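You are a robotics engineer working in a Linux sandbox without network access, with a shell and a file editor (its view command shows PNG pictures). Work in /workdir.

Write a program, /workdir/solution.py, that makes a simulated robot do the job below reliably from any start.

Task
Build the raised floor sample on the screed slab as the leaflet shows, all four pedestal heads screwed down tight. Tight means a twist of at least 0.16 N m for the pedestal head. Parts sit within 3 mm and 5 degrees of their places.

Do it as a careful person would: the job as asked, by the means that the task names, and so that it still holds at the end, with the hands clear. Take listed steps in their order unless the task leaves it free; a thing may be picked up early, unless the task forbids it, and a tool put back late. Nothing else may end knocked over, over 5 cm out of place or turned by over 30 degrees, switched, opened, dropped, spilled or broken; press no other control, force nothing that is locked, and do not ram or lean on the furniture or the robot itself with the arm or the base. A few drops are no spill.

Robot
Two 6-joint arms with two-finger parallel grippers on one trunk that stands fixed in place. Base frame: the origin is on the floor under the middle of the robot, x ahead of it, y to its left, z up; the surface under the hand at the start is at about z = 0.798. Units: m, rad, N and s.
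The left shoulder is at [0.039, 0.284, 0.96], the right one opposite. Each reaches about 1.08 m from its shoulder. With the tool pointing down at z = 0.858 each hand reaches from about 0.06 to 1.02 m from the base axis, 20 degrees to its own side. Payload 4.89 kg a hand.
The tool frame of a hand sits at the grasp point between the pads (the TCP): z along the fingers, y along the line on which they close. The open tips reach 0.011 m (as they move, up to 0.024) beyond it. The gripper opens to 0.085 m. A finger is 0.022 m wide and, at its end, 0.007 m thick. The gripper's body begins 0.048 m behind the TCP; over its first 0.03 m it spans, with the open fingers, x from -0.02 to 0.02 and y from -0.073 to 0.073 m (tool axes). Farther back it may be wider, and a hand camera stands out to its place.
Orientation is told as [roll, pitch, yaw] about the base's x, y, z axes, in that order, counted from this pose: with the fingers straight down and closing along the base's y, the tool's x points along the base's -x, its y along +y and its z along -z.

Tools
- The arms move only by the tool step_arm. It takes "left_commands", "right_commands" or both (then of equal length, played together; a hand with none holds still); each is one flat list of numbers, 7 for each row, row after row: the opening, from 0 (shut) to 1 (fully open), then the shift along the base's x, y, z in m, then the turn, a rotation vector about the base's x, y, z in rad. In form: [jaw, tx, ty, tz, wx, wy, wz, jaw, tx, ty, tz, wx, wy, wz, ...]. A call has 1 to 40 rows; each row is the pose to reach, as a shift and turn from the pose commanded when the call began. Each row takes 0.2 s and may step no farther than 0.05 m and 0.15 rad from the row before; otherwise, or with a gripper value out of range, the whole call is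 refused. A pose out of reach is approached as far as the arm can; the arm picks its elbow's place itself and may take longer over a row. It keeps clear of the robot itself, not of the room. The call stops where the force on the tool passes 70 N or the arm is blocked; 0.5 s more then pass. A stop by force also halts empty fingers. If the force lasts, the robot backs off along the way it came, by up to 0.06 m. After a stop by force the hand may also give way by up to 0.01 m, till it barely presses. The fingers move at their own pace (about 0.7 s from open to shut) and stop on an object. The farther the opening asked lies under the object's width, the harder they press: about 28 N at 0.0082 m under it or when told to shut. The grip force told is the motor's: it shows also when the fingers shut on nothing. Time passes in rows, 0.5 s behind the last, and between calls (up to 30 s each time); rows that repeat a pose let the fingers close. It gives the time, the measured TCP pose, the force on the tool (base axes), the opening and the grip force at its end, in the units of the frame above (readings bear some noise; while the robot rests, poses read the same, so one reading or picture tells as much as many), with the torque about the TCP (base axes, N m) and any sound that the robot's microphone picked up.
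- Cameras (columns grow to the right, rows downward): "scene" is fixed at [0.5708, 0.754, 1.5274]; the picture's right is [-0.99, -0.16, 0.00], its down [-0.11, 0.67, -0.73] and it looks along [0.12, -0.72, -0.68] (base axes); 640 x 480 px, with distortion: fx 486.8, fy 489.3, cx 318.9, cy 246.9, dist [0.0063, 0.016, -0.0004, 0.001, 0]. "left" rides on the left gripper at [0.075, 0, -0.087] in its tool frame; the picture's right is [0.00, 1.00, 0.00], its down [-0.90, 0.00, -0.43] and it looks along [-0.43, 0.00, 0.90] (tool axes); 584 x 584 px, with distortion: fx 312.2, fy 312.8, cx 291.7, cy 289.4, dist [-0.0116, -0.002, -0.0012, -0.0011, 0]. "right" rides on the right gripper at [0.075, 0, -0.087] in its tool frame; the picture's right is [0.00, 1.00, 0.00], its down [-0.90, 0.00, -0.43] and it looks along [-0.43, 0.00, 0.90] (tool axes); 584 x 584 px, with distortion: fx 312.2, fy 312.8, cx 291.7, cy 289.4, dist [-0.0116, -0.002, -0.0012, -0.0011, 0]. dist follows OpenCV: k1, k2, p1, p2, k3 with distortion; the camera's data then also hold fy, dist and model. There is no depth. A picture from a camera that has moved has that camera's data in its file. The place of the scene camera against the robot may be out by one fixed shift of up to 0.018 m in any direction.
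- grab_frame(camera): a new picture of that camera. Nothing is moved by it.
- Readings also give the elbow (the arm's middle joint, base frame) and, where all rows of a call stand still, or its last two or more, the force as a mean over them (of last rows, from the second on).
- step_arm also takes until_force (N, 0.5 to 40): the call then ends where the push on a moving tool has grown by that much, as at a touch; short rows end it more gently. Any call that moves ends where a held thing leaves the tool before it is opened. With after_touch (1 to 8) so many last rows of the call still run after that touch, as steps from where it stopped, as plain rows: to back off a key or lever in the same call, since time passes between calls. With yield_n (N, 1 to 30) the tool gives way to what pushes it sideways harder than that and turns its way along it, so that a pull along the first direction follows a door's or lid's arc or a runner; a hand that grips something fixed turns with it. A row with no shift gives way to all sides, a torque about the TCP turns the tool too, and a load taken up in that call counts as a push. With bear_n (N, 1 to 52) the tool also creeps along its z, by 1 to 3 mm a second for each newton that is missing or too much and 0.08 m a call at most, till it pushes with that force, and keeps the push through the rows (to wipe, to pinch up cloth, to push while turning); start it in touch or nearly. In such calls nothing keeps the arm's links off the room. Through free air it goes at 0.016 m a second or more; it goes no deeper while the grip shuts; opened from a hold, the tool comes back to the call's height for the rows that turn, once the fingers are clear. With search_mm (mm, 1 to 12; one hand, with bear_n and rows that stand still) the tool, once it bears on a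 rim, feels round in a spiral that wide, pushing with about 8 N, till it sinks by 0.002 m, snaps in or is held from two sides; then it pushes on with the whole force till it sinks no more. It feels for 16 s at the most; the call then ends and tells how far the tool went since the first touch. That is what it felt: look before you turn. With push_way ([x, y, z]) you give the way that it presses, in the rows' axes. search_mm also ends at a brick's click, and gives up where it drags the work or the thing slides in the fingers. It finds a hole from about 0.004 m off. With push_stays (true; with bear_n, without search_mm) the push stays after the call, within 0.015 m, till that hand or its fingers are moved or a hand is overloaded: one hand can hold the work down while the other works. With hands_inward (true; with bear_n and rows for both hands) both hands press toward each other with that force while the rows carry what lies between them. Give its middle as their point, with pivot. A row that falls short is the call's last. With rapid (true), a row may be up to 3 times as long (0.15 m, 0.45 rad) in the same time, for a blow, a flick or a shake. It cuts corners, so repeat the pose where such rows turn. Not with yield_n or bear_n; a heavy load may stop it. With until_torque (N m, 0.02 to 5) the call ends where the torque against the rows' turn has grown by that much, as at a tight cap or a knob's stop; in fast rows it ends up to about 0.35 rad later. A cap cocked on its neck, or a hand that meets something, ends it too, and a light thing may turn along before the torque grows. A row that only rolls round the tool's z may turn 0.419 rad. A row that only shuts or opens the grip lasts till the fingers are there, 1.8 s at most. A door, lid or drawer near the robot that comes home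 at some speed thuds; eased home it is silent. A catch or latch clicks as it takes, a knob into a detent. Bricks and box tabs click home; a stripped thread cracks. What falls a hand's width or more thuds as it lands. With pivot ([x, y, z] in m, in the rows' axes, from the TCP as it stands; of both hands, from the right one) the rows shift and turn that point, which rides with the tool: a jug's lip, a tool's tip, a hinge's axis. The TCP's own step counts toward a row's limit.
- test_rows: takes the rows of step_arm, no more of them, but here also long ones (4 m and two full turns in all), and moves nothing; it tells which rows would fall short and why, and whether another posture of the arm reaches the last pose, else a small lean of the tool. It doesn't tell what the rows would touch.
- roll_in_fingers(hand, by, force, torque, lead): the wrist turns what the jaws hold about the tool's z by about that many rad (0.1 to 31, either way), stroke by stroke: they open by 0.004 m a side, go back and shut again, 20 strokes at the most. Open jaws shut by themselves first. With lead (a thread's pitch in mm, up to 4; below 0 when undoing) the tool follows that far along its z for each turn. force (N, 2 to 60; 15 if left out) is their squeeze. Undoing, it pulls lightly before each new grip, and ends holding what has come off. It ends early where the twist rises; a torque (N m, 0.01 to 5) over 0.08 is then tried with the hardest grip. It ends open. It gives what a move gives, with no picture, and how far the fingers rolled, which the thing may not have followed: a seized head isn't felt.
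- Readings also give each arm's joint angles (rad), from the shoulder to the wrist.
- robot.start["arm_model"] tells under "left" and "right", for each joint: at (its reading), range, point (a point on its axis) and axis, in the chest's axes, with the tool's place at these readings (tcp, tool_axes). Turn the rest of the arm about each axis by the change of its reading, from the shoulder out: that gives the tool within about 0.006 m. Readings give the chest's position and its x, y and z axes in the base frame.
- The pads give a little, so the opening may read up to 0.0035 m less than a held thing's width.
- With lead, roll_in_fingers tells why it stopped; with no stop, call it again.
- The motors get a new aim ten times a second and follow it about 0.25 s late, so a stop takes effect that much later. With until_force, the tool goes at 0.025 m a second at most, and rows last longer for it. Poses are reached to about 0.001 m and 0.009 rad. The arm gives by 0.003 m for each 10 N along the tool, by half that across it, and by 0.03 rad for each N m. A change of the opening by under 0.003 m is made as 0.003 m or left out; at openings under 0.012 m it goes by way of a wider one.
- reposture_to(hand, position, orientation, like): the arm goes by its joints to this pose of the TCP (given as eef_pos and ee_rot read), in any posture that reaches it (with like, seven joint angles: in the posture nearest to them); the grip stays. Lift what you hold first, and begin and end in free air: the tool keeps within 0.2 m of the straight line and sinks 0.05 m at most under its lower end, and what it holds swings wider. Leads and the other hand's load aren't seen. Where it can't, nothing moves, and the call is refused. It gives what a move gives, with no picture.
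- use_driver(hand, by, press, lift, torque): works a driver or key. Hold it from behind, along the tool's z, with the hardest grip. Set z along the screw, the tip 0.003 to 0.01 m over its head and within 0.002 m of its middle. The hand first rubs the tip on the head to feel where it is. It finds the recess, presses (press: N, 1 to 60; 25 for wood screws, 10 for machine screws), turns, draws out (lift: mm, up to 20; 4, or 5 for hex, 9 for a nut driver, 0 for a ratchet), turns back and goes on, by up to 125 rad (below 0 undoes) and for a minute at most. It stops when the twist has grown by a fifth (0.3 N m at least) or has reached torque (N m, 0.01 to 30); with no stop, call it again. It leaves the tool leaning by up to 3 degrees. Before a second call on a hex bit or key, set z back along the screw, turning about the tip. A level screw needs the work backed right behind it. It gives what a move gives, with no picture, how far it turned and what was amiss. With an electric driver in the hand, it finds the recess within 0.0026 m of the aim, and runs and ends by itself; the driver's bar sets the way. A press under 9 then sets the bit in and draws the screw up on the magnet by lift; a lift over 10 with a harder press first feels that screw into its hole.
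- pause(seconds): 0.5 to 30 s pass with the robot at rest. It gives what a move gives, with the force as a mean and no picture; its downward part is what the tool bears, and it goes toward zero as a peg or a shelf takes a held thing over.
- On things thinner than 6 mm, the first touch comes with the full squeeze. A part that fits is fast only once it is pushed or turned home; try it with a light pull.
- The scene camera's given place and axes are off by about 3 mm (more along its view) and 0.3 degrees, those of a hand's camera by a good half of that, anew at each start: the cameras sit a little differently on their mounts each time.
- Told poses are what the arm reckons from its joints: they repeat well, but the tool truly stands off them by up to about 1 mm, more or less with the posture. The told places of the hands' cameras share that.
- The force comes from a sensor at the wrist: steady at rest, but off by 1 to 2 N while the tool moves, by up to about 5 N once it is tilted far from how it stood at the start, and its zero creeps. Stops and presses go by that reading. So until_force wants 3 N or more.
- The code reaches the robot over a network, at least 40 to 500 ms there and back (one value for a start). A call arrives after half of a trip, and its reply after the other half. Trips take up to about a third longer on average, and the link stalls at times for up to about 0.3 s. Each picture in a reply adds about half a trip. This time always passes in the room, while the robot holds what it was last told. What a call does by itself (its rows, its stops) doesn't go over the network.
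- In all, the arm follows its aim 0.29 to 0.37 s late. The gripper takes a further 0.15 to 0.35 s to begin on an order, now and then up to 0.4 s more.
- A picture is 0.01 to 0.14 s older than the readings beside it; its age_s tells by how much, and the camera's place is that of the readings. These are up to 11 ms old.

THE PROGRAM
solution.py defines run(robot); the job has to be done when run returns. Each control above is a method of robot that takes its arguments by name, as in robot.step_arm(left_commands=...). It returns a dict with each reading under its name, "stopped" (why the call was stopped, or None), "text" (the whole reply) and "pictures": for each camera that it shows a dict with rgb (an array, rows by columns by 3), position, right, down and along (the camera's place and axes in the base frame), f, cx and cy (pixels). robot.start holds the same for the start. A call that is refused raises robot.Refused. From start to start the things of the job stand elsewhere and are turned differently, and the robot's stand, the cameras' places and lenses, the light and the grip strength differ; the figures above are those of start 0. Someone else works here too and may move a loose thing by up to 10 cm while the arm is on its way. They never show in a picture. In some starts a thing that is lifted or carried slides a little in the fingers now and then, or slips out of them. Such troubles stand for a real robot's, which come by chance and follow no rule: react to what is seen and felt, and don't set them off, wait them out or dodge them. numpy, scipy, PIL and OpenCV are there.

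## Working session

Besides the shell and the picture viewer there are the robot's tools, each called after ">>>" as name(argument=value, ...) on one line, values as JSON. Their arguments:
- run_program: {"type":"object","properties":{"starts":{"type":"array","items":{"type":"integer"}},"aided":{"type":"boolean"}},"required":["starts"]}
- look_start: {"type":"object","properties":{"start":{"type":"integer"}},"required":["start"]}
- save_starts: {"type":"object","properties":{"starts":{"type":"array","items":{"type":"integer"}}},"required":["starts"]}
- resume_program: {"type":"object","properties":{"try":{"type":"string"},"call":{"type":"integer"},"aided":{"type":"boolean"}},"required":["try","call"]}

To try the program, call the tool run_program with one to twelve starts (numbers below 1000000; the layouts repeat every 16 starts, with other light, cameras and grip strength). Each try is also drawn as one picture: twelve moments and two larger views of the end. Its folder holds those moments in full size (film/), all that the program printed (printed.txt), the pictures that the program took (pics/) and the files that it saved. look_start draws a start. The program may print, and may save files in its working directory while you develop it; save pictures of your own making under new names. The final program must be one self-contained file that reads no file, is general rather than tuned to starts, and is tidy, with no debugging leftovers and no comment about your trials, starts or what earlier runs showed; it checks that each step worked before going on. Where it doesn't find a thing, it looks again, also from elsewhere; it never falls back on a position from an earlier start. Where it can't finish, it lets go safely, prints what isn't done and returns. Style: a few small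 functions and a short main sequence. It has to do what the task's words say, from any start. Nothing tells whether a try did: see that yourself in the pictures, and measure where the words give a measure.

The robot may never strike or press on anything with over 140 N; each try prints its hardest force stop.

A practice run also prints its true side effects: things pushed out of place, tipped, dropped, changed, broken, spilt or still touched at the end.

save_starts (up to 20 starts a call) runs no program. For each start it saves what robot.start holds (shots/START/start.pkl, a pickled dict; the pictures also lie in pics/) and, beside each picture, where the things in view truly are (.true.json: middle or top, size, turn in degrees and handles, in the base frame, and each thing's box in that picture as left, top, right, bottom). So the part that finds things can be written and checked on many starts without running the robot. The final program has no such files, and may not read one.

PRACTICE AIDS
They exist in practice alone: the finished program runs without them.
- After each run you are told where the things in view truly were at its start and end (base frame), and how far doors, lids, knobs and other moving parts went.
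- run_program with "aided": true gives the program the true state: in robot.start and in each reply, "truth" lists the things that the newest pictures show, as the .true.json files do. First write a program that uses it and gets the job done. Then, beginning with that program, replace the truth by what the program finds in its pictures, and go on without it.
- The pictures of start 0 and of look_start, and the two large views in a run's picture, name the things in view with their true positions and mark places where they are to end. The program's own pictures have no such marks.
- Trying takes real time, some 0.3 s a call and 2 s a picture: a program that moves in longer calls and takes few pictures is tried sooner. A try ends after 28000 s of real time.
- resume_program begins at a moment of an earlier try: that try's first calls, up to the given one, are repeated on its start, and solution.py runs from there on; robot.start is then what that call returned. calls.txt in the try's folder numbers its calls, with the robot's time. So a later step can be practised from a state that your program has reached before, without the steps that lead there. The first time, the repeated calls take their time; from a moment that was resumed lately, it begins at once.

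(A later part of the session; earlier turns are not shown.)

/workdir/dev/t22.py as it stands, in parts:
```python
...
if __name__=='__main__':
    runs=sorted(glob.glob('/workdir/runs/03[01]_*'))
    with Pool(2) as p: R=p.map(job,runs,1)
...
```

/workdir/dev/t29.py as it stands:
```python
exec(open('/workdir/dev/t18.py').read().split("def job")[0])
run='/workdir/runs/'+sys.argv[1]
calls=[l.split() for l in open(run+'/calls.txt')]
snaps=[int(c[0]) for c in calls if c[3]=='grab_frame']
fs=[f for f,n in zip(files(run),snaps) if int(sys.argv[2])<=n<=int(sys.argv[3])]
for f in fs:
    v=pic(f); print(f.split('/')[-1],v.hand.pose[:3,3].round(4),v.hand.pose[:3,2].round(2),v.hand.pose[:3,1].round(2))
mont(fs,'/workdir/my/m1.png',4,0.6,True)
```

>>> run_program(starts=[149,150,151,152,153,154])

```text
start 149: the program ran to its end; ended at 1148 s after 384 calls; force stops 0; side effects: none; picture: runs/036_start149/film.png
truly, at the start (base frame, m): rubber pad middle [0.502, -0.349, 0.804], turned 176.0 degrees; rubber pad middle [0.719, -0.244, 0.813], turned 78.0 degrees; rubber pad middle [0.66, -0.323, 0.813], turned 6.0 degrees; rubber pad middle [0.774, 0.0, 0.813], turned -76.0 degrees; pegged batten middle [0.602, -0.106, 0.826], turned -90.0 degrees; pegged batten middle [0.602, -0.162, 0.826], turned -90.0 degrees; drilled floorboard middle [0.487, 0.302, 0.814], turned -90.0 degrees; drilled floorboard middle [0.557, 0.385, 0.814], turned -91.0 degrees; drilled floorboard middle [0.629, 0.353, 0.814], turned 83.0 degrees; drilled floorboard middle [0.694, 0.302, 0.814], turned -90.0 degrees; drilled floorboard middle [0.796, 0.364, 0.814], turned -100.0 degrees; pedestal head middle [0.452, 0.02, 0.829], turned -13.0 degrees; pedestal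 head middle [0.826, -0.238, 0.829], turned 68.0 degrees; pedestal head middle [0.764, -0.125, 0.829], turned -79.0 degrees; pedestal head middle [0.747, -0.343, 0.82], turned -70.0 degrees; screed slab middle [0.602, 0.05, 0.832], turned -90.0 degrees
truly, at the end (base frame, m): rubber pad middle [0.538, -0.025, 0.877], turned 175.0 degrees; rubber pad middle [0.664, -0.026, 0.877], turned 13.0 degrees; pegged batten middle [0.602, 0.125, 0.903], turned -90.0 degrees; pegged batten middle [0.602, -0.025, 0.903], turned -90.0 degrees; drilled floorboard middle [0.602, 0.05, 0.915], turned -90.0 degrees; drilled floorboard middle [0.644, 0.05, 0.915], turned -90.0 degrees; drilled floorboard middle [0.519, 0.05, 0.915], turned 90.0 degrees; drilled floorboard middle [0.559, 0.05, 0.915], turned -90.0 degrees; drilled floorboard middle [0.686, 0.05, 0.915], turned -90.0 degrees; pedestal head middle [0.665, -0.025, 0.872], turned -61.0 degrees; pedestal head middle [0.539, -0.025, 0.872], turned -62.0 degrees; screed slab middle [0.602, 0.05, 0.832], turned -90.0 degrees; cream work board middle [0.642, 0.05, 0.802], turned -90.0 degrees
The floor sample is built.

start 150: the program ran to its end; ended at 1265 s after 409 calls; force stops 0; side effects: none; picture: runs/036_start150/film.png
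truly, at the start (base frame, m): rubber pad middle [0.9, -0.386, 0.811], turned 178.0 degrees; rubber pad middle [0.872, -0.33, 0.813], turned 95.0 degrees; rubber pad middle [0.95, -0.128, 0.813], turned 61.0 degrees; pegged batten middle [0.628, -0.336, 0.826], turned 92.0 degrees; pegged batten middle [0.752, -0.212, 0.826], turned -90.0 degrees; drilled floorboard middle [0.617, 0.281, 0.814], turned 72.0 degrees; drilled floorboard middle [0.706, 0.252, 0.814], turned -90.0 degrees; drilled floorboard middle [0.775, 0.252, 0.814], turned -90.0 degrees; drilled floorboard middle [0.844, 0.252, 0.814], turned -90.0 degrees; drilled floorboard middle [0.917, 0.119, 0.814], turned 85.0 degrees; pedestal head middle [0.973, -0.368, 0.829], turned -153.0 degrees; pedestal head middle [0.525, -0.14, 0.816], turned 96.0 degrees; pedestal head middle [0.49, -0.177, 0.82], turned -35.0 degrees; pedestal head middle [0.917, -0.271, 0.829], turned 47.0 degrees; screed slab middle [0.752, 0.0, 0.832], turned -90.0 degrees; cream work board middle [0.792, 0.0, 0.802], turned -90.0 degrees
truly, at the end (base frame, m): rubber pad middle [0.814, -0.076, 0.877], turned -166.0 degrees; rubber pad middle [0.689, 0.075, 0.877], turned 57.0 degrees; rubber pad middle [0.688, -0.075, 0.877], turned -109.0 degrees; pegged batten middle [0.752, -0.075, 0.903], turned 90.0 degrees; pegged batten middle [0.753, 0.075, 0.903], turned -90.0 degrees; drilled floorboard middle [0.837, -0.001, 0.915], turned 90.0 degrees; drilled floorboard middle [0.795, 0.0, 0.915], turned -90.0 degrees; drilled floorboard middle [0.711, 0.0, 0.915], turned -90.0 degrees; drilled floorboard middle [0.753, 0.0, 0.915], turned -91.0 degrees; drilled floorboard middle [0.669, 0.001, 0.915], turned 90.0 degrees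; pedestal head middle [0.815, -0.075, 0.872], turned -124.0 degrees; pedestal head middle [0.689, -0.075, 0.872], turned 73.0 degrees; pedestal head middle [0.689, 0.075, 0.872], turned -24.0 degrees; screed slab middle [0.752, 0.0, 0.832], turned -90.0 degrees; cream work board middle [0.792, 0.0, 0.802], turned -90.0 degrees
The floor sample is built.

start 151: the program ran to its end; ended at 1105 s after 385 calls; force stops 0; side effects: none; picture: runs/036_start151/film.png
truly, at the start (base frame, m): rubber pad middle [0.787, -0.207, 0.813], turned 112.0 degrees; rubber pad middle [0.685, -0.449, 0.804], turned 84.0 degrees; rubber pad middle [0.876, -0.201, 0.813], turned 83.0 degrees; rubber pad middle [1.022, -0.33, 0.813], turned -39.0 degrees; pegged batten middle [0.806, -0.322, 0.826], turned -78.0 degrees; pegged batten middle [0.802, -0.262, 0.826], turned -90.0 degrees; drilled floorboard middle [0.649, 0.238, 0.814], turned 105.0 degrees; drilled floorboard middle [0.756, 0.202, 0.814], turned -90.0 degrees; drilled floorboard middle [0.825, 0.202, 0.814], turned -90.0 degrees; drilled floorboard middle [0.894, 0.202, 0.814], turned -90.0 degrees; drilled floorboard middle [0.996, 0.122, 0.814], turned 90.0 degrees; pedestal head middle [0.653, -0.327, 0.829], turned -38.0 degrees; pedestal head middle [0.795, -0.416, 0.829], turned -107.0 degrees; pedestal head middle [0.938, -0.529, 0.824], turned 134.0 degrees; pedestal head middle [0.957, -0.292, 0.829], turned -174.0 degrees; screed slab middle [0.802, -0.05, 0.832], turned -90.0 degrees
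truly, at the end (base frame, m): rubber pad middle [0.739, 0.025, 0.877], turned 79.0 degrees; rubber pad middle [0.865, 0.024, 0.877], turned 47.0 degrees; rubber pad middle [0.737, -0.124, 0.877], turned -40.0 degrees; pegged batten middle [0.801, -0.125, 0.903], turned -90.0 degrees; pegged batten middle [0.802, 0.025, 0.903], turned -90.0 degrees; drilled floorboard middle [0.843, -0.05, 0.915], turned 90.0 degrees; drilled floorboard middle [0.886, -0.05, 0.915], turned -90.0 degrees; drilled floorboard middle [0.76, -0.049, 0.915], turned -90.0 degrees; drilled floorboard middle [0.802, -0.05, 0.915], turned -90.0 degrees; drilled floorboard middle [0.718, -0.05, 0.915], turned 90.0 degrees; pedestal head middle [0.865, 0.025, 0.872], turned -19.0 degrees; pedestal head middle [0.739, 0.025, 0.872], turned 166.0 degrees; pedestal head middle [0.738, -0.125, 0.872], turned -101.0 degrees; screed slab middle [0.801, -0.05, 0.832], turned -90.0 degrees; cream work board middle [0.842, -0.05, 0.802], turned -90.0 degrees
The floor sample is built.

start 152: the program ran to its end; ended at 1119 s after 384 calls; force stops 0; side effects: none; picture: runs/036_start152/film.png
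truly, at the start (base frame, m): rubber pad middle [0.497, -0.227, 0.813], turned 106.0 degrees; rubber pad middle [0.735, -0.194, 0.813], turned -10.0 degrees; rubber pad middle [0.818, -0.158, 0.813], turned -123.0 degrees; rubber pad middle [0.805, -0.036, 0.813], turned -5.0 degrees; pegged batten middle [0.602, -0.006, 0.826], turned -90.0 degrees; pegged batten middle [0.624, -0.061, 0.826], turned 89.0 degrees; drilled floorboard middle [0.469, 0.464, 0.814], turned 102.0 degrees; drilled floorboard middle [0.556, 0.402, 0.814], turned -90.0 degrees; drilled floorboard middle [0.614, 0.444, 0.814], turned 93.0 degrees; drilled floorboard middle [0.697, 0.454, 0.814], turned 95.0 degrees; drilled floorboard middle [0.782, 0.488, 0.814], turned 83.0 degrees; pedestal head middle [0.759, 0.059, 0.829], turned -124.0 degrees; pedestal head middle [0.577, -0.126, 0.834], turned -90.0 degrees; pedestal head middle [0.75, 0.15, 0.829], turned -4.0 degrees; screed slab middle [0.602, 0.15, 0.832], turned -90.0 degrees; cream work board middle [0.642, 0.15, 0.802], turned -90.0 degrees
truly, at the end (base frame, m): rubber pad middle [0.663, 0.073, 0.877], turned 97.0 degrees; rubber pad middle [0.538, 0.075, 0.877], turned -31.0 degrees; rubber pad middle [0.54, 0.225, 0.877], turned -127.0 degrees; rubber pad middle [0.665, 0.223, 0.877], turned -5.0 degrees; pegged batten middle [0.601, 0.074, 0.903], turned -91.0 degrees; pegged batten middle [0.603, 0.224, 0.903], turned 89.0 degrees; drilled floorboard middle [0.603, 0.149, 0.915], turned 89.0 degrees; drilled floorboard middle [0.561, 0.148, 0.915], turned -91.0 degrees; drilled floorboard middle [0.519, 0.15, 0.915], turned 89.0 degrees; drilled floorboard middle [0.644, 0.149, 0.915], turned 89.0 degrees;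 drilled floorboard middle [0.686, 0.148, 0.915], turned 89.0 degrees; pedestal head middle [0.54, 0.225, 0.872], turned 102.0 degrees; pedestal head middle [0.666, 0.223, 0.872], turned -78.0 degrees; pedestal head middle [0.538, 0.075, 0.872], turned 95.0 degrees; pedestal head middle [0.664, 0.073, 0.872], turned 25.0 degrees; screed slab middle [0.602, 0.149, 0.832], turned -91.0 degrees
Snag: the pad has slipped out
The floor sample is built.

start 153: the program ran to its end; ended at 1288 s after 392 calls; force stops 0; side effects: none; picture: runs/036_start153/film.png
truly, at the start (base frame, m): rubber pad middle [0.603, -0.279, 0.813], turned 108.0 degrees; rubber pad middle [0.679, -0.299, 0.804], turned 46.0 degrees; rubber pad middle [0.636, -0.206, 0.813], turned -138.0 degrees; rubber pad middle [0.921, -0.218, 0.813], turned -130.0 degrees; pegged batten middle [0.702, -0.056, 0.826], turned -90.0 degrees; pegged batten middle [0.702, -0.112, 0.826], turned -90.0 degrees; drilled floorboard middle [0.539, 0.172, 0.812], turned 83.0 degrees; drilled floorboard middle [0.656, 0.352, 0.814], turned -90.0 degrees; drilled floorboard middle [0.725, 0.352, 0.814], turned -90.0 degrees; drilled floorboard middle [0.794, 0.352, 0.814], turned -90.0 degrees; drilled floorboard middle [0.863, 0.352, 0.814], turned -91.0 degrees; pedestal head middle [0.739, -0.183, 0.829], turned -110.0 degrees; pedestal head middle [0.837, -0.175, 0.829], turned 43.0 degrees; pedestal head middle [0.901, -0.097, 0.829], turned 21.0 degrees; pedestal head middle [0.872, 0.052, 0.829], turned -51.0 degrees; screed slab middle [0.702, 0.1, 0.832], turned -90.0 degrees
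truly, at the end (base frame, m): rubber pad middle [0.64, 0.175, 0.877], turned 121.0 degrees; rubber pad middle [0.638, 0.026, 0.877], turned 56.0 degrees; rubber pad middle [0.765, 0.174, 0.877], turned -134.0 degrees; rubber pad middle [0.764, 0.024, 0.877], turned -126.0 degrees; pegged batten middle [0.703, 0.175, 0.903], turned -90.0 degrees; pegged batten middle [0.702, 0.025, 0.903], turned -90.0 degrees; drilled floorboard middle [0.619, 0.099, 0.915], turned 90.0 degrees; drilled floorboard middle [0.745, 0.1, 0.915], turned -90.0 degrees; drilled floorboard middle [0.786, 0.1, 0.915], turned -90.0 degrees; drilled floorboard middle [0.703, 0.1, 0.915], turned -90.0 degrees; drilled floorboard middle [0.661, 0.101, 0.915], turned -90.0 degrees; pedestal head middle [0.766, 0.174, 0.872], turned -103.0 degrees; pedestal head middle [0.64, 0.175, 0.872], turned 123.0 degrees; pedestal head middle [0.638, 0.025, 0.872], turned -108.0 degrees; pedestal head middle [0.764, 0.024, 0.872], turned -99.0 degrees; screed slab middle [0.702, 0.099, 0.832], turned -91.0 degrees
Snag: the pad has slipped out
The floor sample is built.

start 154: the program ran to its end; ended at 1188 s after 366 calls; force stops 0; side effects: none; picture: runs/036_start154/film.png
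truly, at the start (base frame, m): rubber pad middle [0.596, -0.36, 0.813], turned 178.0 degrees; rubber pad middle [0.847, -0.224, 0.813], turned 84.0 degrees; rubber pad middle [0.78, -0.291, 0.813], turned -2.0 degrees; rubber pad middle [0.883, -0.388, 0.811], turned 157.0 degrees; pegged batten middle [0.695, -0.193, 0.826], turned -119.0 degrees; pegged batten middle [0.907, 0.0, 0.826], turned 179.0 degrees; drilled floorboard middle [0.542, 0.244, 0.811], turned 89.0 degrees; drilled floorboard middle [0.616, 0.261, 0.814], turned -98.0 degrees; drilled floorboard middle [0.736, 0.236, 0.814], turned 90.0 degrees; drilled floorboard middle [0.794, 0.252, 0.814], turned -90.0 degrees; drilled floorboard middle [0.863, 0.252, 0.814], turned -91.0 degrees; pedestal head middle [0.552, -0.121, 0.829], turned 73.0 degrees; pedestal head middle [0.423, -0.211, 0.816], turned -15.0 degrees; pedestal head middle [0.915, -0.274, 0.829], turned 108.0 degrees; pedestal head middle [0.861, -0.156, 0.829], turned -78.0 degrees; screed slab middle [0.702, 0.0, 0.832], turned -90.0 degrees
truly, at the end (base frame, m): rubber pad middle [0.639, 0.074, 0.877], turned 173.0 degrees; rubber pad middle [0.764, 0.074, 0.877], turned 85.0 degrees; rubber pad middle [0.764, -0.076, 0.877], turned -2.0 degrees; pegged batten middle [0.702, 0.075, 0.903], turned -90.0 degrees; pegged batten middle [0.702, -0.075, 0.903], turned -90.0 degrees; drilled floorboard middle [0.702, 0.0, 0.915], turned 90.0 degrees; drilled floorboard middle [0.744, 0.0, 0.915], turned -90.0 degrees; drilled floorboard middle [0.66, 0.0, 0.915], turned 90.0 degrees; drilled floorboard middle [0.618, 0.001, 0.915], turned -90.0 degrees; drilled floorboard middle [0.786, 0.0, 0.915], turned -90.0 degrees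; pedestal head middle [0.765, 0.075, 0.872], turned 123.0 degrees; pedestal head middle [0.765, -0.075, 0.872], turned 98.0 degrees; pedestal head middle [0.639, 0.075, 0.872], turned -57.0 degrees; screed slab middle [0.702, 0.0, 0.832], turned -90.0 degrees; cream work board middle [0.742, 0.0, 0.802], turned -90.0 degrees
The floor sample is built.
```

>>> run_program(starts=[155,156,157,158,159,160])

```text
start 155: the program ran to its end; ended at 1244 s after 435 calls; force stops 0; side effects: none; picture: runs/037_start155/film.png
truly, at the start (base frame, m): rubber pad middle [0.792, -0.284, 0.813], turned 77.0 degrees; rubber pad middle [0.929, -0.322, 0.813], turned -109.0 degrees; rubber pad middle [0.922, -0.017, 0.813], turned -14.0 degrees; rubber pad middle [0.861, -0.3, 0.813], turned -116.0 degrees; pegged batten middle [0.752, -0.106, 0.826], turned -90.0 degrees; pegged batten middle [0.801, -0.165, 0.826], turned 84.0 degrees; drilled floorboard middle [0.607, 0.193, 0.814], turned -94.0 degrees; drilled floorboard middle [0.706, 0.302, 0.814], turned -90.0 degrees; drilled floorboard middle [0.775, 0.302, 0.814], turned -90.0 degrees; drilled floorboard middle [0.844, 0.302, 0.814], turned -90.0 degrees; drilled floorboard middle [0.949, 0.208, 0.814], turned -84.0 degrees; pedestal head middle [0.599, 0.049, 0.829], turned -104.0 degrees; pedestal head middle [0.959, -0.255, 0.829], turned -138.0 degrees; pedestal head middle [0.596, -0.166, 0.82], turned -168.0 degrees; pedestal head middle [0.953, -0.093, 0.829], turned -146.0 degrees; screed slab middle [0.752, 0.05, 0.832], turned -90.0 degrees
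truly, at the end (base frame, m): rubber pad middle [0.688, 0.125, 0.877], turned 73.0 degrees; rubber pad middle [0.814, 0.125, 0.877], turned -79.0 degrees; rubber pad middle [0.814, -0.024, 0.877], turned -108.0 degrees; pegged batten middle [0.75, -0.024, 0.903], turned -90.0 degrees; pegged batten middle [0.752, 0.126, 0.903], turned 90.0 degrees; drilled floorboard middle [0.835, 0.051, 0.915], turned -90.0 degrees; drilled floorboard middle [0.751, 0.05, 0.915], turned -91.0 degrees; drilled floorboard middle [0.709, 0.051, 0.915], turned -90.0 degrees; drilled floorboard middle [0.793, 0.051, 0.915], turned -90.0 degrees; drilled floorboard middle [0.667, 0.052, 0.915], turned -90.0 degrees; pedestal head middle [0.814, 0.126, 0.872], turned -11.0 degrees; pedestal head middle [0.688, 0.126, 0.872], turned -55.0 degrees; pedestal head middle [0.688, -0.024, 0.872], turned 122.0 degrees; pedestal head middle [0.814, -0.024, 0.872], turned -127.0 degrees; screed slab middle [0.751, 0.051, 0.832], turned -90.0 degrees; cream work board middle [0.792, 0.05, 0.802], turned -90.0 degrees
Snag: the board has slipped out
The floor sample is built.

start 156: the program ran to its end; ended at 1197 s after 373 calls; force stops 0; side effects: none; picture: runs/037_start156/film.png
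truly, at the start (base frame, m): rubber pad middle [0.517, -0.243, 0.813], turned 0.0 degrees; rubber pad middle [0.835, -0.065, 0.813], turned 165.0 degrees; rubber pad middle [0.871, -0.289, 0.81], turned -114.0 degrees; rubber pad middle [0.774, -0.199, 0.813], turned 144.0 degrees; pegged batten middle [0.652, -0.056, 0.826], turned -90.0 degrees; pegged batten middle [0.652, -0.112, 0.826], turned -90.0 degrees; drilled floorboard middle [0.503, 0.396, 0.814], turned -112.0 degrees; drilled floorboard middle [0.606, 0.352, 0.814], turned -90.0 degrees; drilled floorboard middle [0.675, 0.352, 0.814], turned -90.0 degrees; drilled floorboard middle [0.744, 0.352, 0.814], turned -90.0 degrees; drilled floorboard middle [0.813, 0.352, 0.814], turned -91.0 degrees; pedestal head middle [0.515, -0.18, 0.829], turned 77.0 degrees; pedestal head middle [0.815, 0.064, 0.829], turned 96.0 degrees; pedestal head middle [0.702, -0.176, 0.834], turned -90.0 degrees; pedestal head middle [0.844, -0.142, 0.829], turned -70.0 degrees; screed slab middle [0.652, 0.1, 0.832], turned -90.0 degrees
truly, at the end (base frame, m): rubber pad middle [0.715, 0.025, 0.877], turned 164.0 degrees; rubber pad middle [0.59, 0.025, 0.877], turned -93.0 degrees; rubber pad middle [0.589, 0.174, 0.877], turned 139.0 degrees; pegged batten middle [0.653, 0.175, 0.903], turned -90.0 degrees; pegged batten middle [0.653, 0.025, 0.903], turned -90.0 degrees; drilled floorboard middle [0.737, 0.1, 0.915], turned -90.0 degrees; drilled floorboard middle [0.569, 0.1, 0.915], turned -90.0 degrees; drilled floorboard middle [0.611, 0.1, 0.915], turned -90.0 degrees; drilled floorboard middle [0.695, 0.099, 0.915], turned -90.0 degrees; drilled floorboard middle [0.654, 0.1, 0.915], turned -90.0 degrees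; pedestal head middle [0.589, 0.175, 0.872], turned 119.0 degrees; pedestal head middle [0.589, 0.025, 0.872], turned 162.0 degrees; pedestal head middle [0.715, 0.025, 0.872], turned -41.0 degrees; screed slab middle [0.652, 0.1, 0.832], turned -90.0 degrees; cream work board middle [0.692, 0.1, 0.802], turned -90.0 degrees
Snag: the fingers met something over the board
The floor sample is built.

start 157: the program ran to its end; ended at 1144 s after 382 calls; force stops 0; side effects: none; picture: runs/037_start157/film.png
truly, at the start (base frame, m): rubber pad middle [0.65, -0.328, 0.812], turned -20.0 degrees; rubber pad middle [0.831, -0.309, 0.813], turned -23.0 degrees; rubber pad middle [0.637, -0.117, 0.809], turned 135.0 degrees; rubber pad middle [0.778, -0.228, 0.813], turned -116.0 degrees; pegged batten middle [0.802, -0.106, 0.826], turned -90.0 degrees; pegged batten middle [0.802, -0.162, 0.826], turned -90.0 degrees; drilled floorboard middle [0.662, 0.327, 0.814], turned -72.0 degrees; drilled floorboard middle [0.756, 0.302, 0.814], turned -90.0 degrees; drilled floorboard middle [0.825, 0.302, 0.814], turned -90.0 degrees; drilled floorboard middle [0.894, 0.302, 0.814], turned -90.0 degrees; drilled floorboard middle [0.963, 0.302, 0.814], turned -91.0 degrees; pedestal head middle [0.663, -0.218, 0.829], turned -27.0 degrees; pedestal head middle [0.981, -0.131, 0.829], turned 15.0 degrees; pedestal head middle [0.948, -0.35, 0.82], turned -175.0 degrees; pedestal head middle [0.932, -0.263, 0.829], turned 100.0 degrees
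truly, at the end (base frame, m): rubber pad middle [0.737, -0.025, 0.877], turned -15.0 degrees; rubber pad middle [0.737, 0.125, 0.877], turned -28.0 degrees; rubber pad middle [0.865, 0.125, 0.877], turned 149.0 degrees; pegged batten middle [0.802, 0.124, 0.903], turned -90.0 degrees; pegged batten middle [0.801, -0.025, 0.903], turned -91.0 degrees; drilled floorboard middle [0.885, 0.049, 0.915], turned -90.0 degrees; drilled floorboard middle [0.759, 0.05, 0.915], turned -91.0 degrees; drilled floorboard middle [0.801, 0.05, 0.915], turned -90.0 degrees; drilled floorboard middle [0.843, 0.049, 0.915], turned -91.0 degrees; drilled floorboard middle [0.718, 0.05, 0.914], turned -90.0 degrees; pedestal head middle [0.864, 0.125, 0.872], turned -17.0 degrees; pedestal head middle [0.738, -0.025, 0.872], turned -105.0 degrees; pedestal head middle [0.738, 0.125, 0.872], turned 79.0 degrees
The floor sample is built.

start 158: the program ran to its end; ended at 1033 s after 365 calls; force stops 0; side effects: none; picture: runs/037_start158/film.png
truly, at the start (base frame, m): rubber pad middle [0.542, -0.186, 0.81], turned -33.0 degrees; rubber pad middle [0.737, -0.374, 0.813], turned 94.0 degrees; rubber pad middle [0.849, -0.386, 0.811], turned -19.0 degrees; rubber pad middle [0.864, -0.157, 0.813], turned -107.0 degrees; pegged batten middle [0.702, -0.156, 0.826], turned -90.0 degrees; pegged batten middle [0.702, -0.212, 0.826], turned -90.0 degrees; drilled floorboard middle [0.548, 0.26, 0.814], turned -73.0 degrees; drilled floorboard middle [0.656, 0.252, 0.814], turned -90.0 degrees; drilled floorboard middle [0.725, 0.252, 0.814], turned -90.0 degrees; drilled floorboard middle [0.794, 0.252, 0.814], turned -90.0 degrees; drilled floorboard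 middle [0.863, 0.252, 0.814], turned -91.0 degrees; pedestal head middle [0.486, -0.044, 0.823], turned 173.0 degrees; pedestal head middle [0.744, -0.295, 0.829], turned 47.0 degrees; pedestal head middle [0.599, -0.354, 0.829], turned -144.0 degrees; pedestal head middle [0.855, -0.093, 0.829], turned 87.0 degrees; screed slab middle [0.702, 0.0, 0.832], turned -90.0 degrees
truly, at the end (base frame, m): rubber pad middle [0.64, -0.075, 0.877], turned -32.0 degrees; rubber pad middle [0.766, -0.075, 0.877], turned -103.0 degrees; pegged batten middle [0.701, 0.076, 0.903], turned -90.0 degrees; pegged batten middle [0.704, -0.075, 0.903], turned -90.0 degrees; drilled floorboard middle [0.618, 0.0, 0.915], turned -89.0 degrees; drilled floorboard middle [0.744, 0.001, 0.915], turned -89.0 degrees; drilled floorboard middle [0.702, 0.001, 0.915], turned -89.0 degrees; drilled floorboard middle [0.786, 0.001, 0.915], turned -89.0 degrees; drilled floorboard middle [0.66, 0.001, 0.915], turned -89.0 degrees; pedestal head middle [0.766, -0.075, 0.872], turned -112.0 degrees; pedestal head middle [0.64, -0.075, 0.872], turned 116.0 degrees; screed slab middle [0.702, 0.0, 0.832], turned -90.0 degrees; cream work board middle [0.742, 0.0, 0.802], turned -90.0 degrees
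The floor sample is built.

start 159: the program ran to its end; ended at 1173 s after 383 calls; force stops 0; side effects: none; picture: runs/037_start159/film.png
truly, at the start (base frame, m): rubber pad middle [0.801, -0.288, 0.813], turned -11.0 degrees; rubber pad middle [0.871, -0.269, 0.813], turned -119.0 degrees; rubber pad middle [0.738, -0.318, 0.813], turned -121.0 degrees; rubber pad middle [0.879, -0.06, 0.813], turned 76.0 degrees; pegged batten middle [0.652, -0.105, 0.826], turned 94.0 degrees; pegged batten middle [0.702, -0.162, 0.826], turned -90.0 degrees; drilled floorboard middle [0.587, 0.302, 0.814], turned -90.0 degrees; drilled floorboard middle [0.656, 0.302, 0.814], turned -90.0 degrees; drilled floorboard middle [0.725, 0.302, 0.814], turned -90.0 degrees; drilled floorboard middle [0.794, 0.302, 0.814], turned -90.0 degrees; drilled floorboard middle [0.863, 0.302, 0.814], turned -91.0 degrees; pedestal head middle [0.881, -0.366, 0.815], turned -93.0 degrees; pedestal head middle [0.677, -0.226, 0.834], turned -90.0 degrees; pedestal head middle [0.752, -0.226, 0.834], turned -90.0 degrees; pedestal head middle [0.863, -0.152, 0.829], turned -142.0 degrees; screed slab middle [0.702, 0.05, 0.832], turned -90.0 degrees
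truly, at the end (base frame, m): rubber pad middle [0.764, -0.025, 0.877], turned -120.0 degrees; rubber pad middle [0.639, -0.025, 0.877], turned 82.0 degrees; pegged batten middle [0.702, -0.025, 0.903], turned 90.0 degrees; pegged batten middle [0.702, 0.125, 0.903], turned -90.0 degrees; drilled floorboard middle [0.786, 0.05, 0.915], turned -90.0 degrees; drilled floorboard middle [0.744, 0.05, 0.915], turned -90.0 degrees; drilled floorboard middle [0.66, 0.051, 0.915], turned -90.0 degrees; drilled floorboard middle [0.619, 0.051, 0.915], turned -90.0 degrees; drilled floorboard middle [0.702, 0.051, 0.915], turned -90.0 degrees; pedestal head middle [0.639, -0.025, 0.872], turned 77.0 degrees; pedestal head middle [0.765, -0.025, 0.872], turned -74.0 degrees; screed slab middle [0.702, 0.05, 0.832], turned -90.0 degrees; cream work board middle [0.742, 0.05, 0.802], turned -90.0 degrees
The floor sample is built.

start 160: the program ran to its end; ended at 1079 s after 372 calls; force stops 0; side effects: none; picture: runs/037_start160/film.png
truly, at the start (base frame, m): rubber pad middle [0.812, -0.313, 0.813], turned 10.0 degrees; rubber pad middle [0.741, -0.29, 0.813], turned -57.0 degrees; rubber pad middle [0.966, -0.219, 0.813], turned -73.0 degrees; rubber pad middle [0.924, -0.118, 0.813], turned 140.0 degrees; pegged batten middle [0.698, -0.109, 0.826], turned 86.0 degrees; pegged batten middle [0.752, -0.162, 0.826], turned -90.0 degrees; drilled floorboard middle [0.588, 0.306, 0.812], turned 102.0 degrees; drilled floorboard middle [0.749, 0.296, 0.814], turned -109.0 degrees; drilled floorboard middle [0.931, 0.069, 0.814], turned -85.0 degrees; drilled floorboard middle [0.844, 0.302, 0.814], turned -90.0 degrees; drilled floorboard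 middle [0.913, 0.302, 0.814], turned -91.0 degrees; pedestal head middle [0.618, -0.259, 0.829], turned 41.0 degrees; pedestal head middle [0.752, -0.222, 0.829], turned 168.0 degrees; pedestal head middle [0.824, -0.235, 0.829], turned 28.0 degrees; pedestal head middle [0.901, -0.307, 0.829], turned -20.0 degrees; screed slab middle [0.752, 0.05, 0.832], turned -90.0 degrees
truly, at the end (base frame, m): rubber pad middle [0.688, -0.025, 0.877], turned 15.0 degrees; rubber pad middle [0.689, 0.125, 0.877], turned -61.0 degrees; rubber pad middle [0.814, -0.025, 0.877], turned 139.0 degrees; pegged batten middle [0.752, 0.125, 0.903], turned 90.0 degrees; pegged batten middle [0.752, -0.025, 0.903], turned -90.0 degrees; drilled floorboard middle [0.71, 0.051, 0.915], turned 90.0 degrees; drilled floorboard middle [0.835, 0.051, 0.915], turned -90.0 degrees; drilled floorboard middle [0.668, 0.05, 0.915], turned -90.0 degrees; drilled floorboard middle [0.794, 0.051, 0.915], turned -90.0 degrees; drilled floorboard middle [0.753, 0.05, 0.915], turned -90.0 degrees; pedestal head middle [0.689, -0.025, 0.872], turned -158.0 degrees; pedestal head middle [0.689, 0.125, 0.872], turned 95.0 degrees; pedestal head middle [0.815, -0.025, 0.872], turned -13.0 degrees; screed slab middle [0.752, 0.05, 0.832], turned -90.0 degrees; cream work board middle [0.792, 0.05, 0.802], turned -90.0 degrees
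The floor sample is built.
```

```bash
cd /workdir && sed -i "s#runs/03\[01\]_\*#runs/'+sys.argv[1]+'_*#" dev/t22.py && python dev/t22.py '03[67]'; cp my/m1.png my/m2.png; tail -75 runs/037_start156/calls.txt | awk '{printf "%s:%s:%s ",$1,$2,substr($4,1,1)}'
```

```text
036_start149 ['0.84/-0.7mm', '0.89/-1.8mm', '0.86/-0.9mm', '0.87/+0.1mm']
036_start150 ['0.83/-1.1mm', '0.80/+0.6mm', '0.83/-1.8mm', '0.73/-1.9mm']
036_start151 ['0.85/-0.9mm', '0.86/-0.8mm', '0.88/-0.0mm', '0.82/-1.3mm']
036_start152 ['0.88/+0.7mm', '0.90/-0.8mm', '0.86/-1.5mm', '0.88/-0.0mm']
036_start153 ['0.86/-1.1mm', '0.85/-1.8mm', '0.92/-0.6mm', '0.90/-2.2mm']
036_start154 ['0.86/-1.7mm', '0.82/+0.2mm', '0.83/-0.8mm', '0.79/+1.5mm']
037_start155 ['0.84/-1.8mm', '0.91/+2.3mm', '0.88/-1.4mm', '0.91/+1.3mm']
037_start156 ['0.87/-0.5mm', '0.85/-1.7mm', '0.89/-1.7mm', '0.83/+0.9mm']
037_start157 ['0.85/-0.7mm', '0.78/+0.2mm', '0.77/-4.3mm', '0.92/-0.0mm']
037_start158 ['0.86/-1.9mm', '0.84/-1.2mm', '0.88/-2.2mm', '0.90/-0.9mm']
037_start159 ['0.82/+0.0mm', '0.85/-1.6mm', '0.84/-1.1mm', '0.93/-2.0mm']
037_start160 ['0.82/-1.8mm', '0.85/-2.7mm', '0.86/-1.3mm', '0.85/-2.3mm']
299:1043.1:g 300:1047.2:s 301:1047.6:g 302:1049.7:s 303:1054.0:s 304:1055.5:s 305:1055.8:g 306:1060.4:s 307:1060.8:g 308:1064.7:s 309:1065.0:g 310:1068.6:s 311:1069.0:g 312:1074.6:s 313:1074.9:g 314:1077.2:s 315:1081.5:s 316:1083.4:s 317:1085.0:s 318:1085.3:g 319:1090.0:s 320:1090.4:g 321:1093.8:s 322:1095.9:s 323:1096.3:g 324:1098.7:s 325:1100.2:s 326:1100.6:g 327:1104.4:s 328:1104.8:g 329:1106.7:s 330:1111.0:s 331:1113.3:s 332:1114.9:s 333:1115.2:g 334:1120.3:s 335:1120.7:g 336:1123.8:s 337:1125.9:s 338:1126.3:g 339:1128.7:s 340:1130.3:s 341:1130.6:g 342:1133.9:s 343:1134.2:g 344:1136.2:s 345:1140.5:s 346:1142.4:s 347:1144.0:s 348:1144.4:g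 349:1149.0:s 350:1149.4:g 351:1152.6:s 352:1154.8:s 353:1155.2:g 354:1157.7:s 355:1159.2:s 356:1159.6:g 357:1162.9:s 358:1163.2:g 359:1165.1:s 360:1169.4:s 361:1171.7:s 362:1173.3:s 363:1173.6:g 364:1178.7:s 365:1179.0:g 366:1182.1:s 367:1184.3:s 368:1184.7:g 369:1187.1:s 370:1188.6:s 371:1189.0:g 372:1192.8:s 373:1196.5:s 
```

View /workdir/my/m2.png

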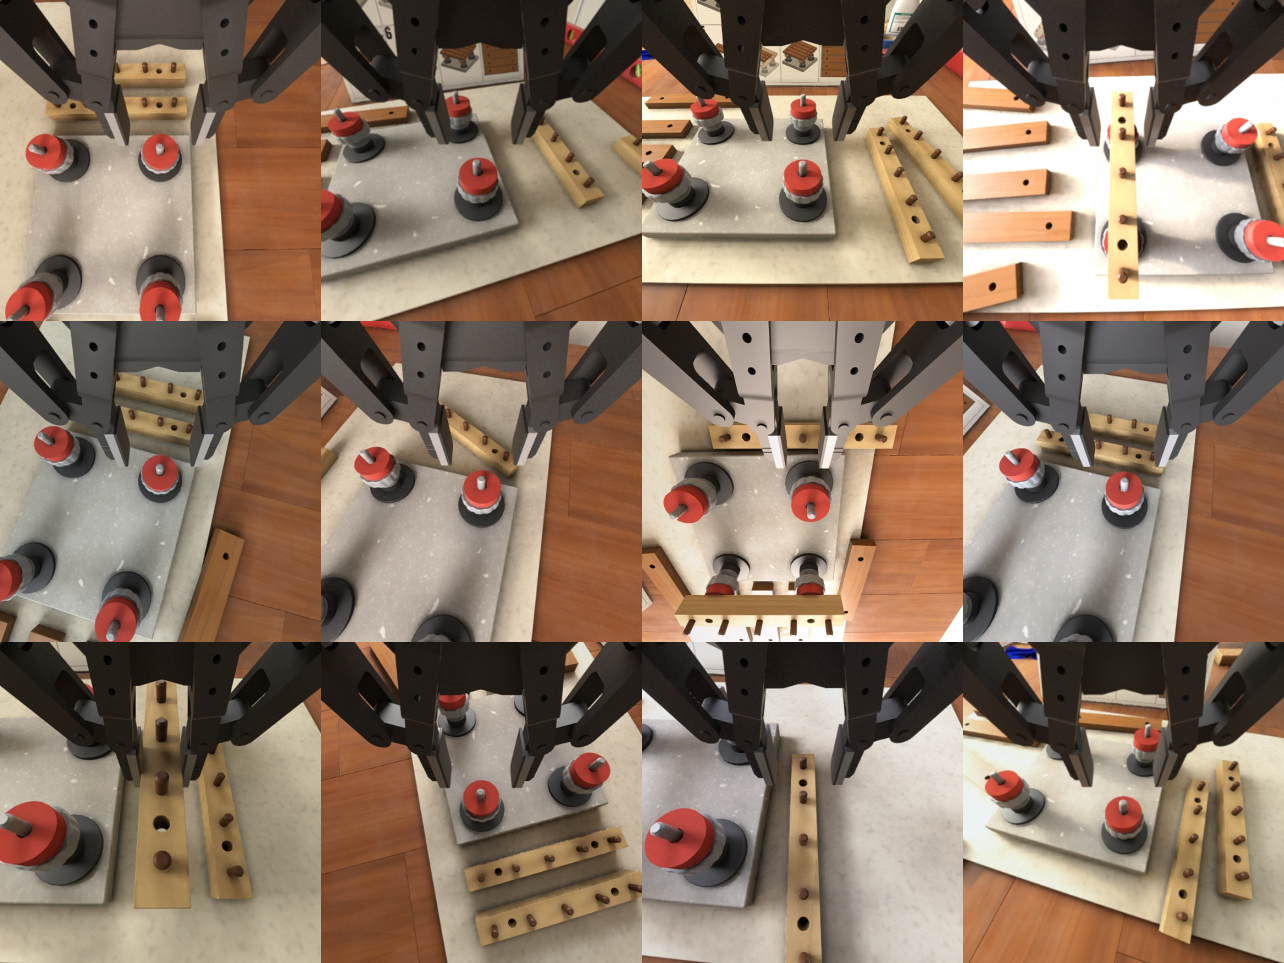

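```bash
cd /workdir && python dev/t29.py 037_start156 297 319
```

```text
341_left.png [0.7385 0.1004 0.9911] [-0.02 -0.02 -1.  ] [-1.    0.    0.02]
343_left.png [0.608  0.3521 0.8969] [ 0. -0. -1.] [-1. -0. -0.]
347_left.png [0.6067 0.3507 0.9008] [-0.01  0.   -1.  ] [-1.    0.    0.01]
349_left.png [0.6739 0.1119 1.0454] [ 0.43 -0.22 -0.88] [0.45 0.89 0.  ]
351_left.png [0.7022 0.1447 1.0384] [ 0.09 -0.04 -1.  ] [-0.9   0.42 -0.1 ]
353_left.png [0.6405 0.3464 1.0278] [-0.   -0.01 -1.  ] [ 0.13  0.99 -0.01]
356_left.png [0.7453 0.3506 0.8974] [-0.01 -0.01 -1.  ] [ 1.    0.01 -0.01]
361_left.png [0.7443 0.3512 0.8969] [ 0.  0. -1.] [1.   0.01 0.  ]
```

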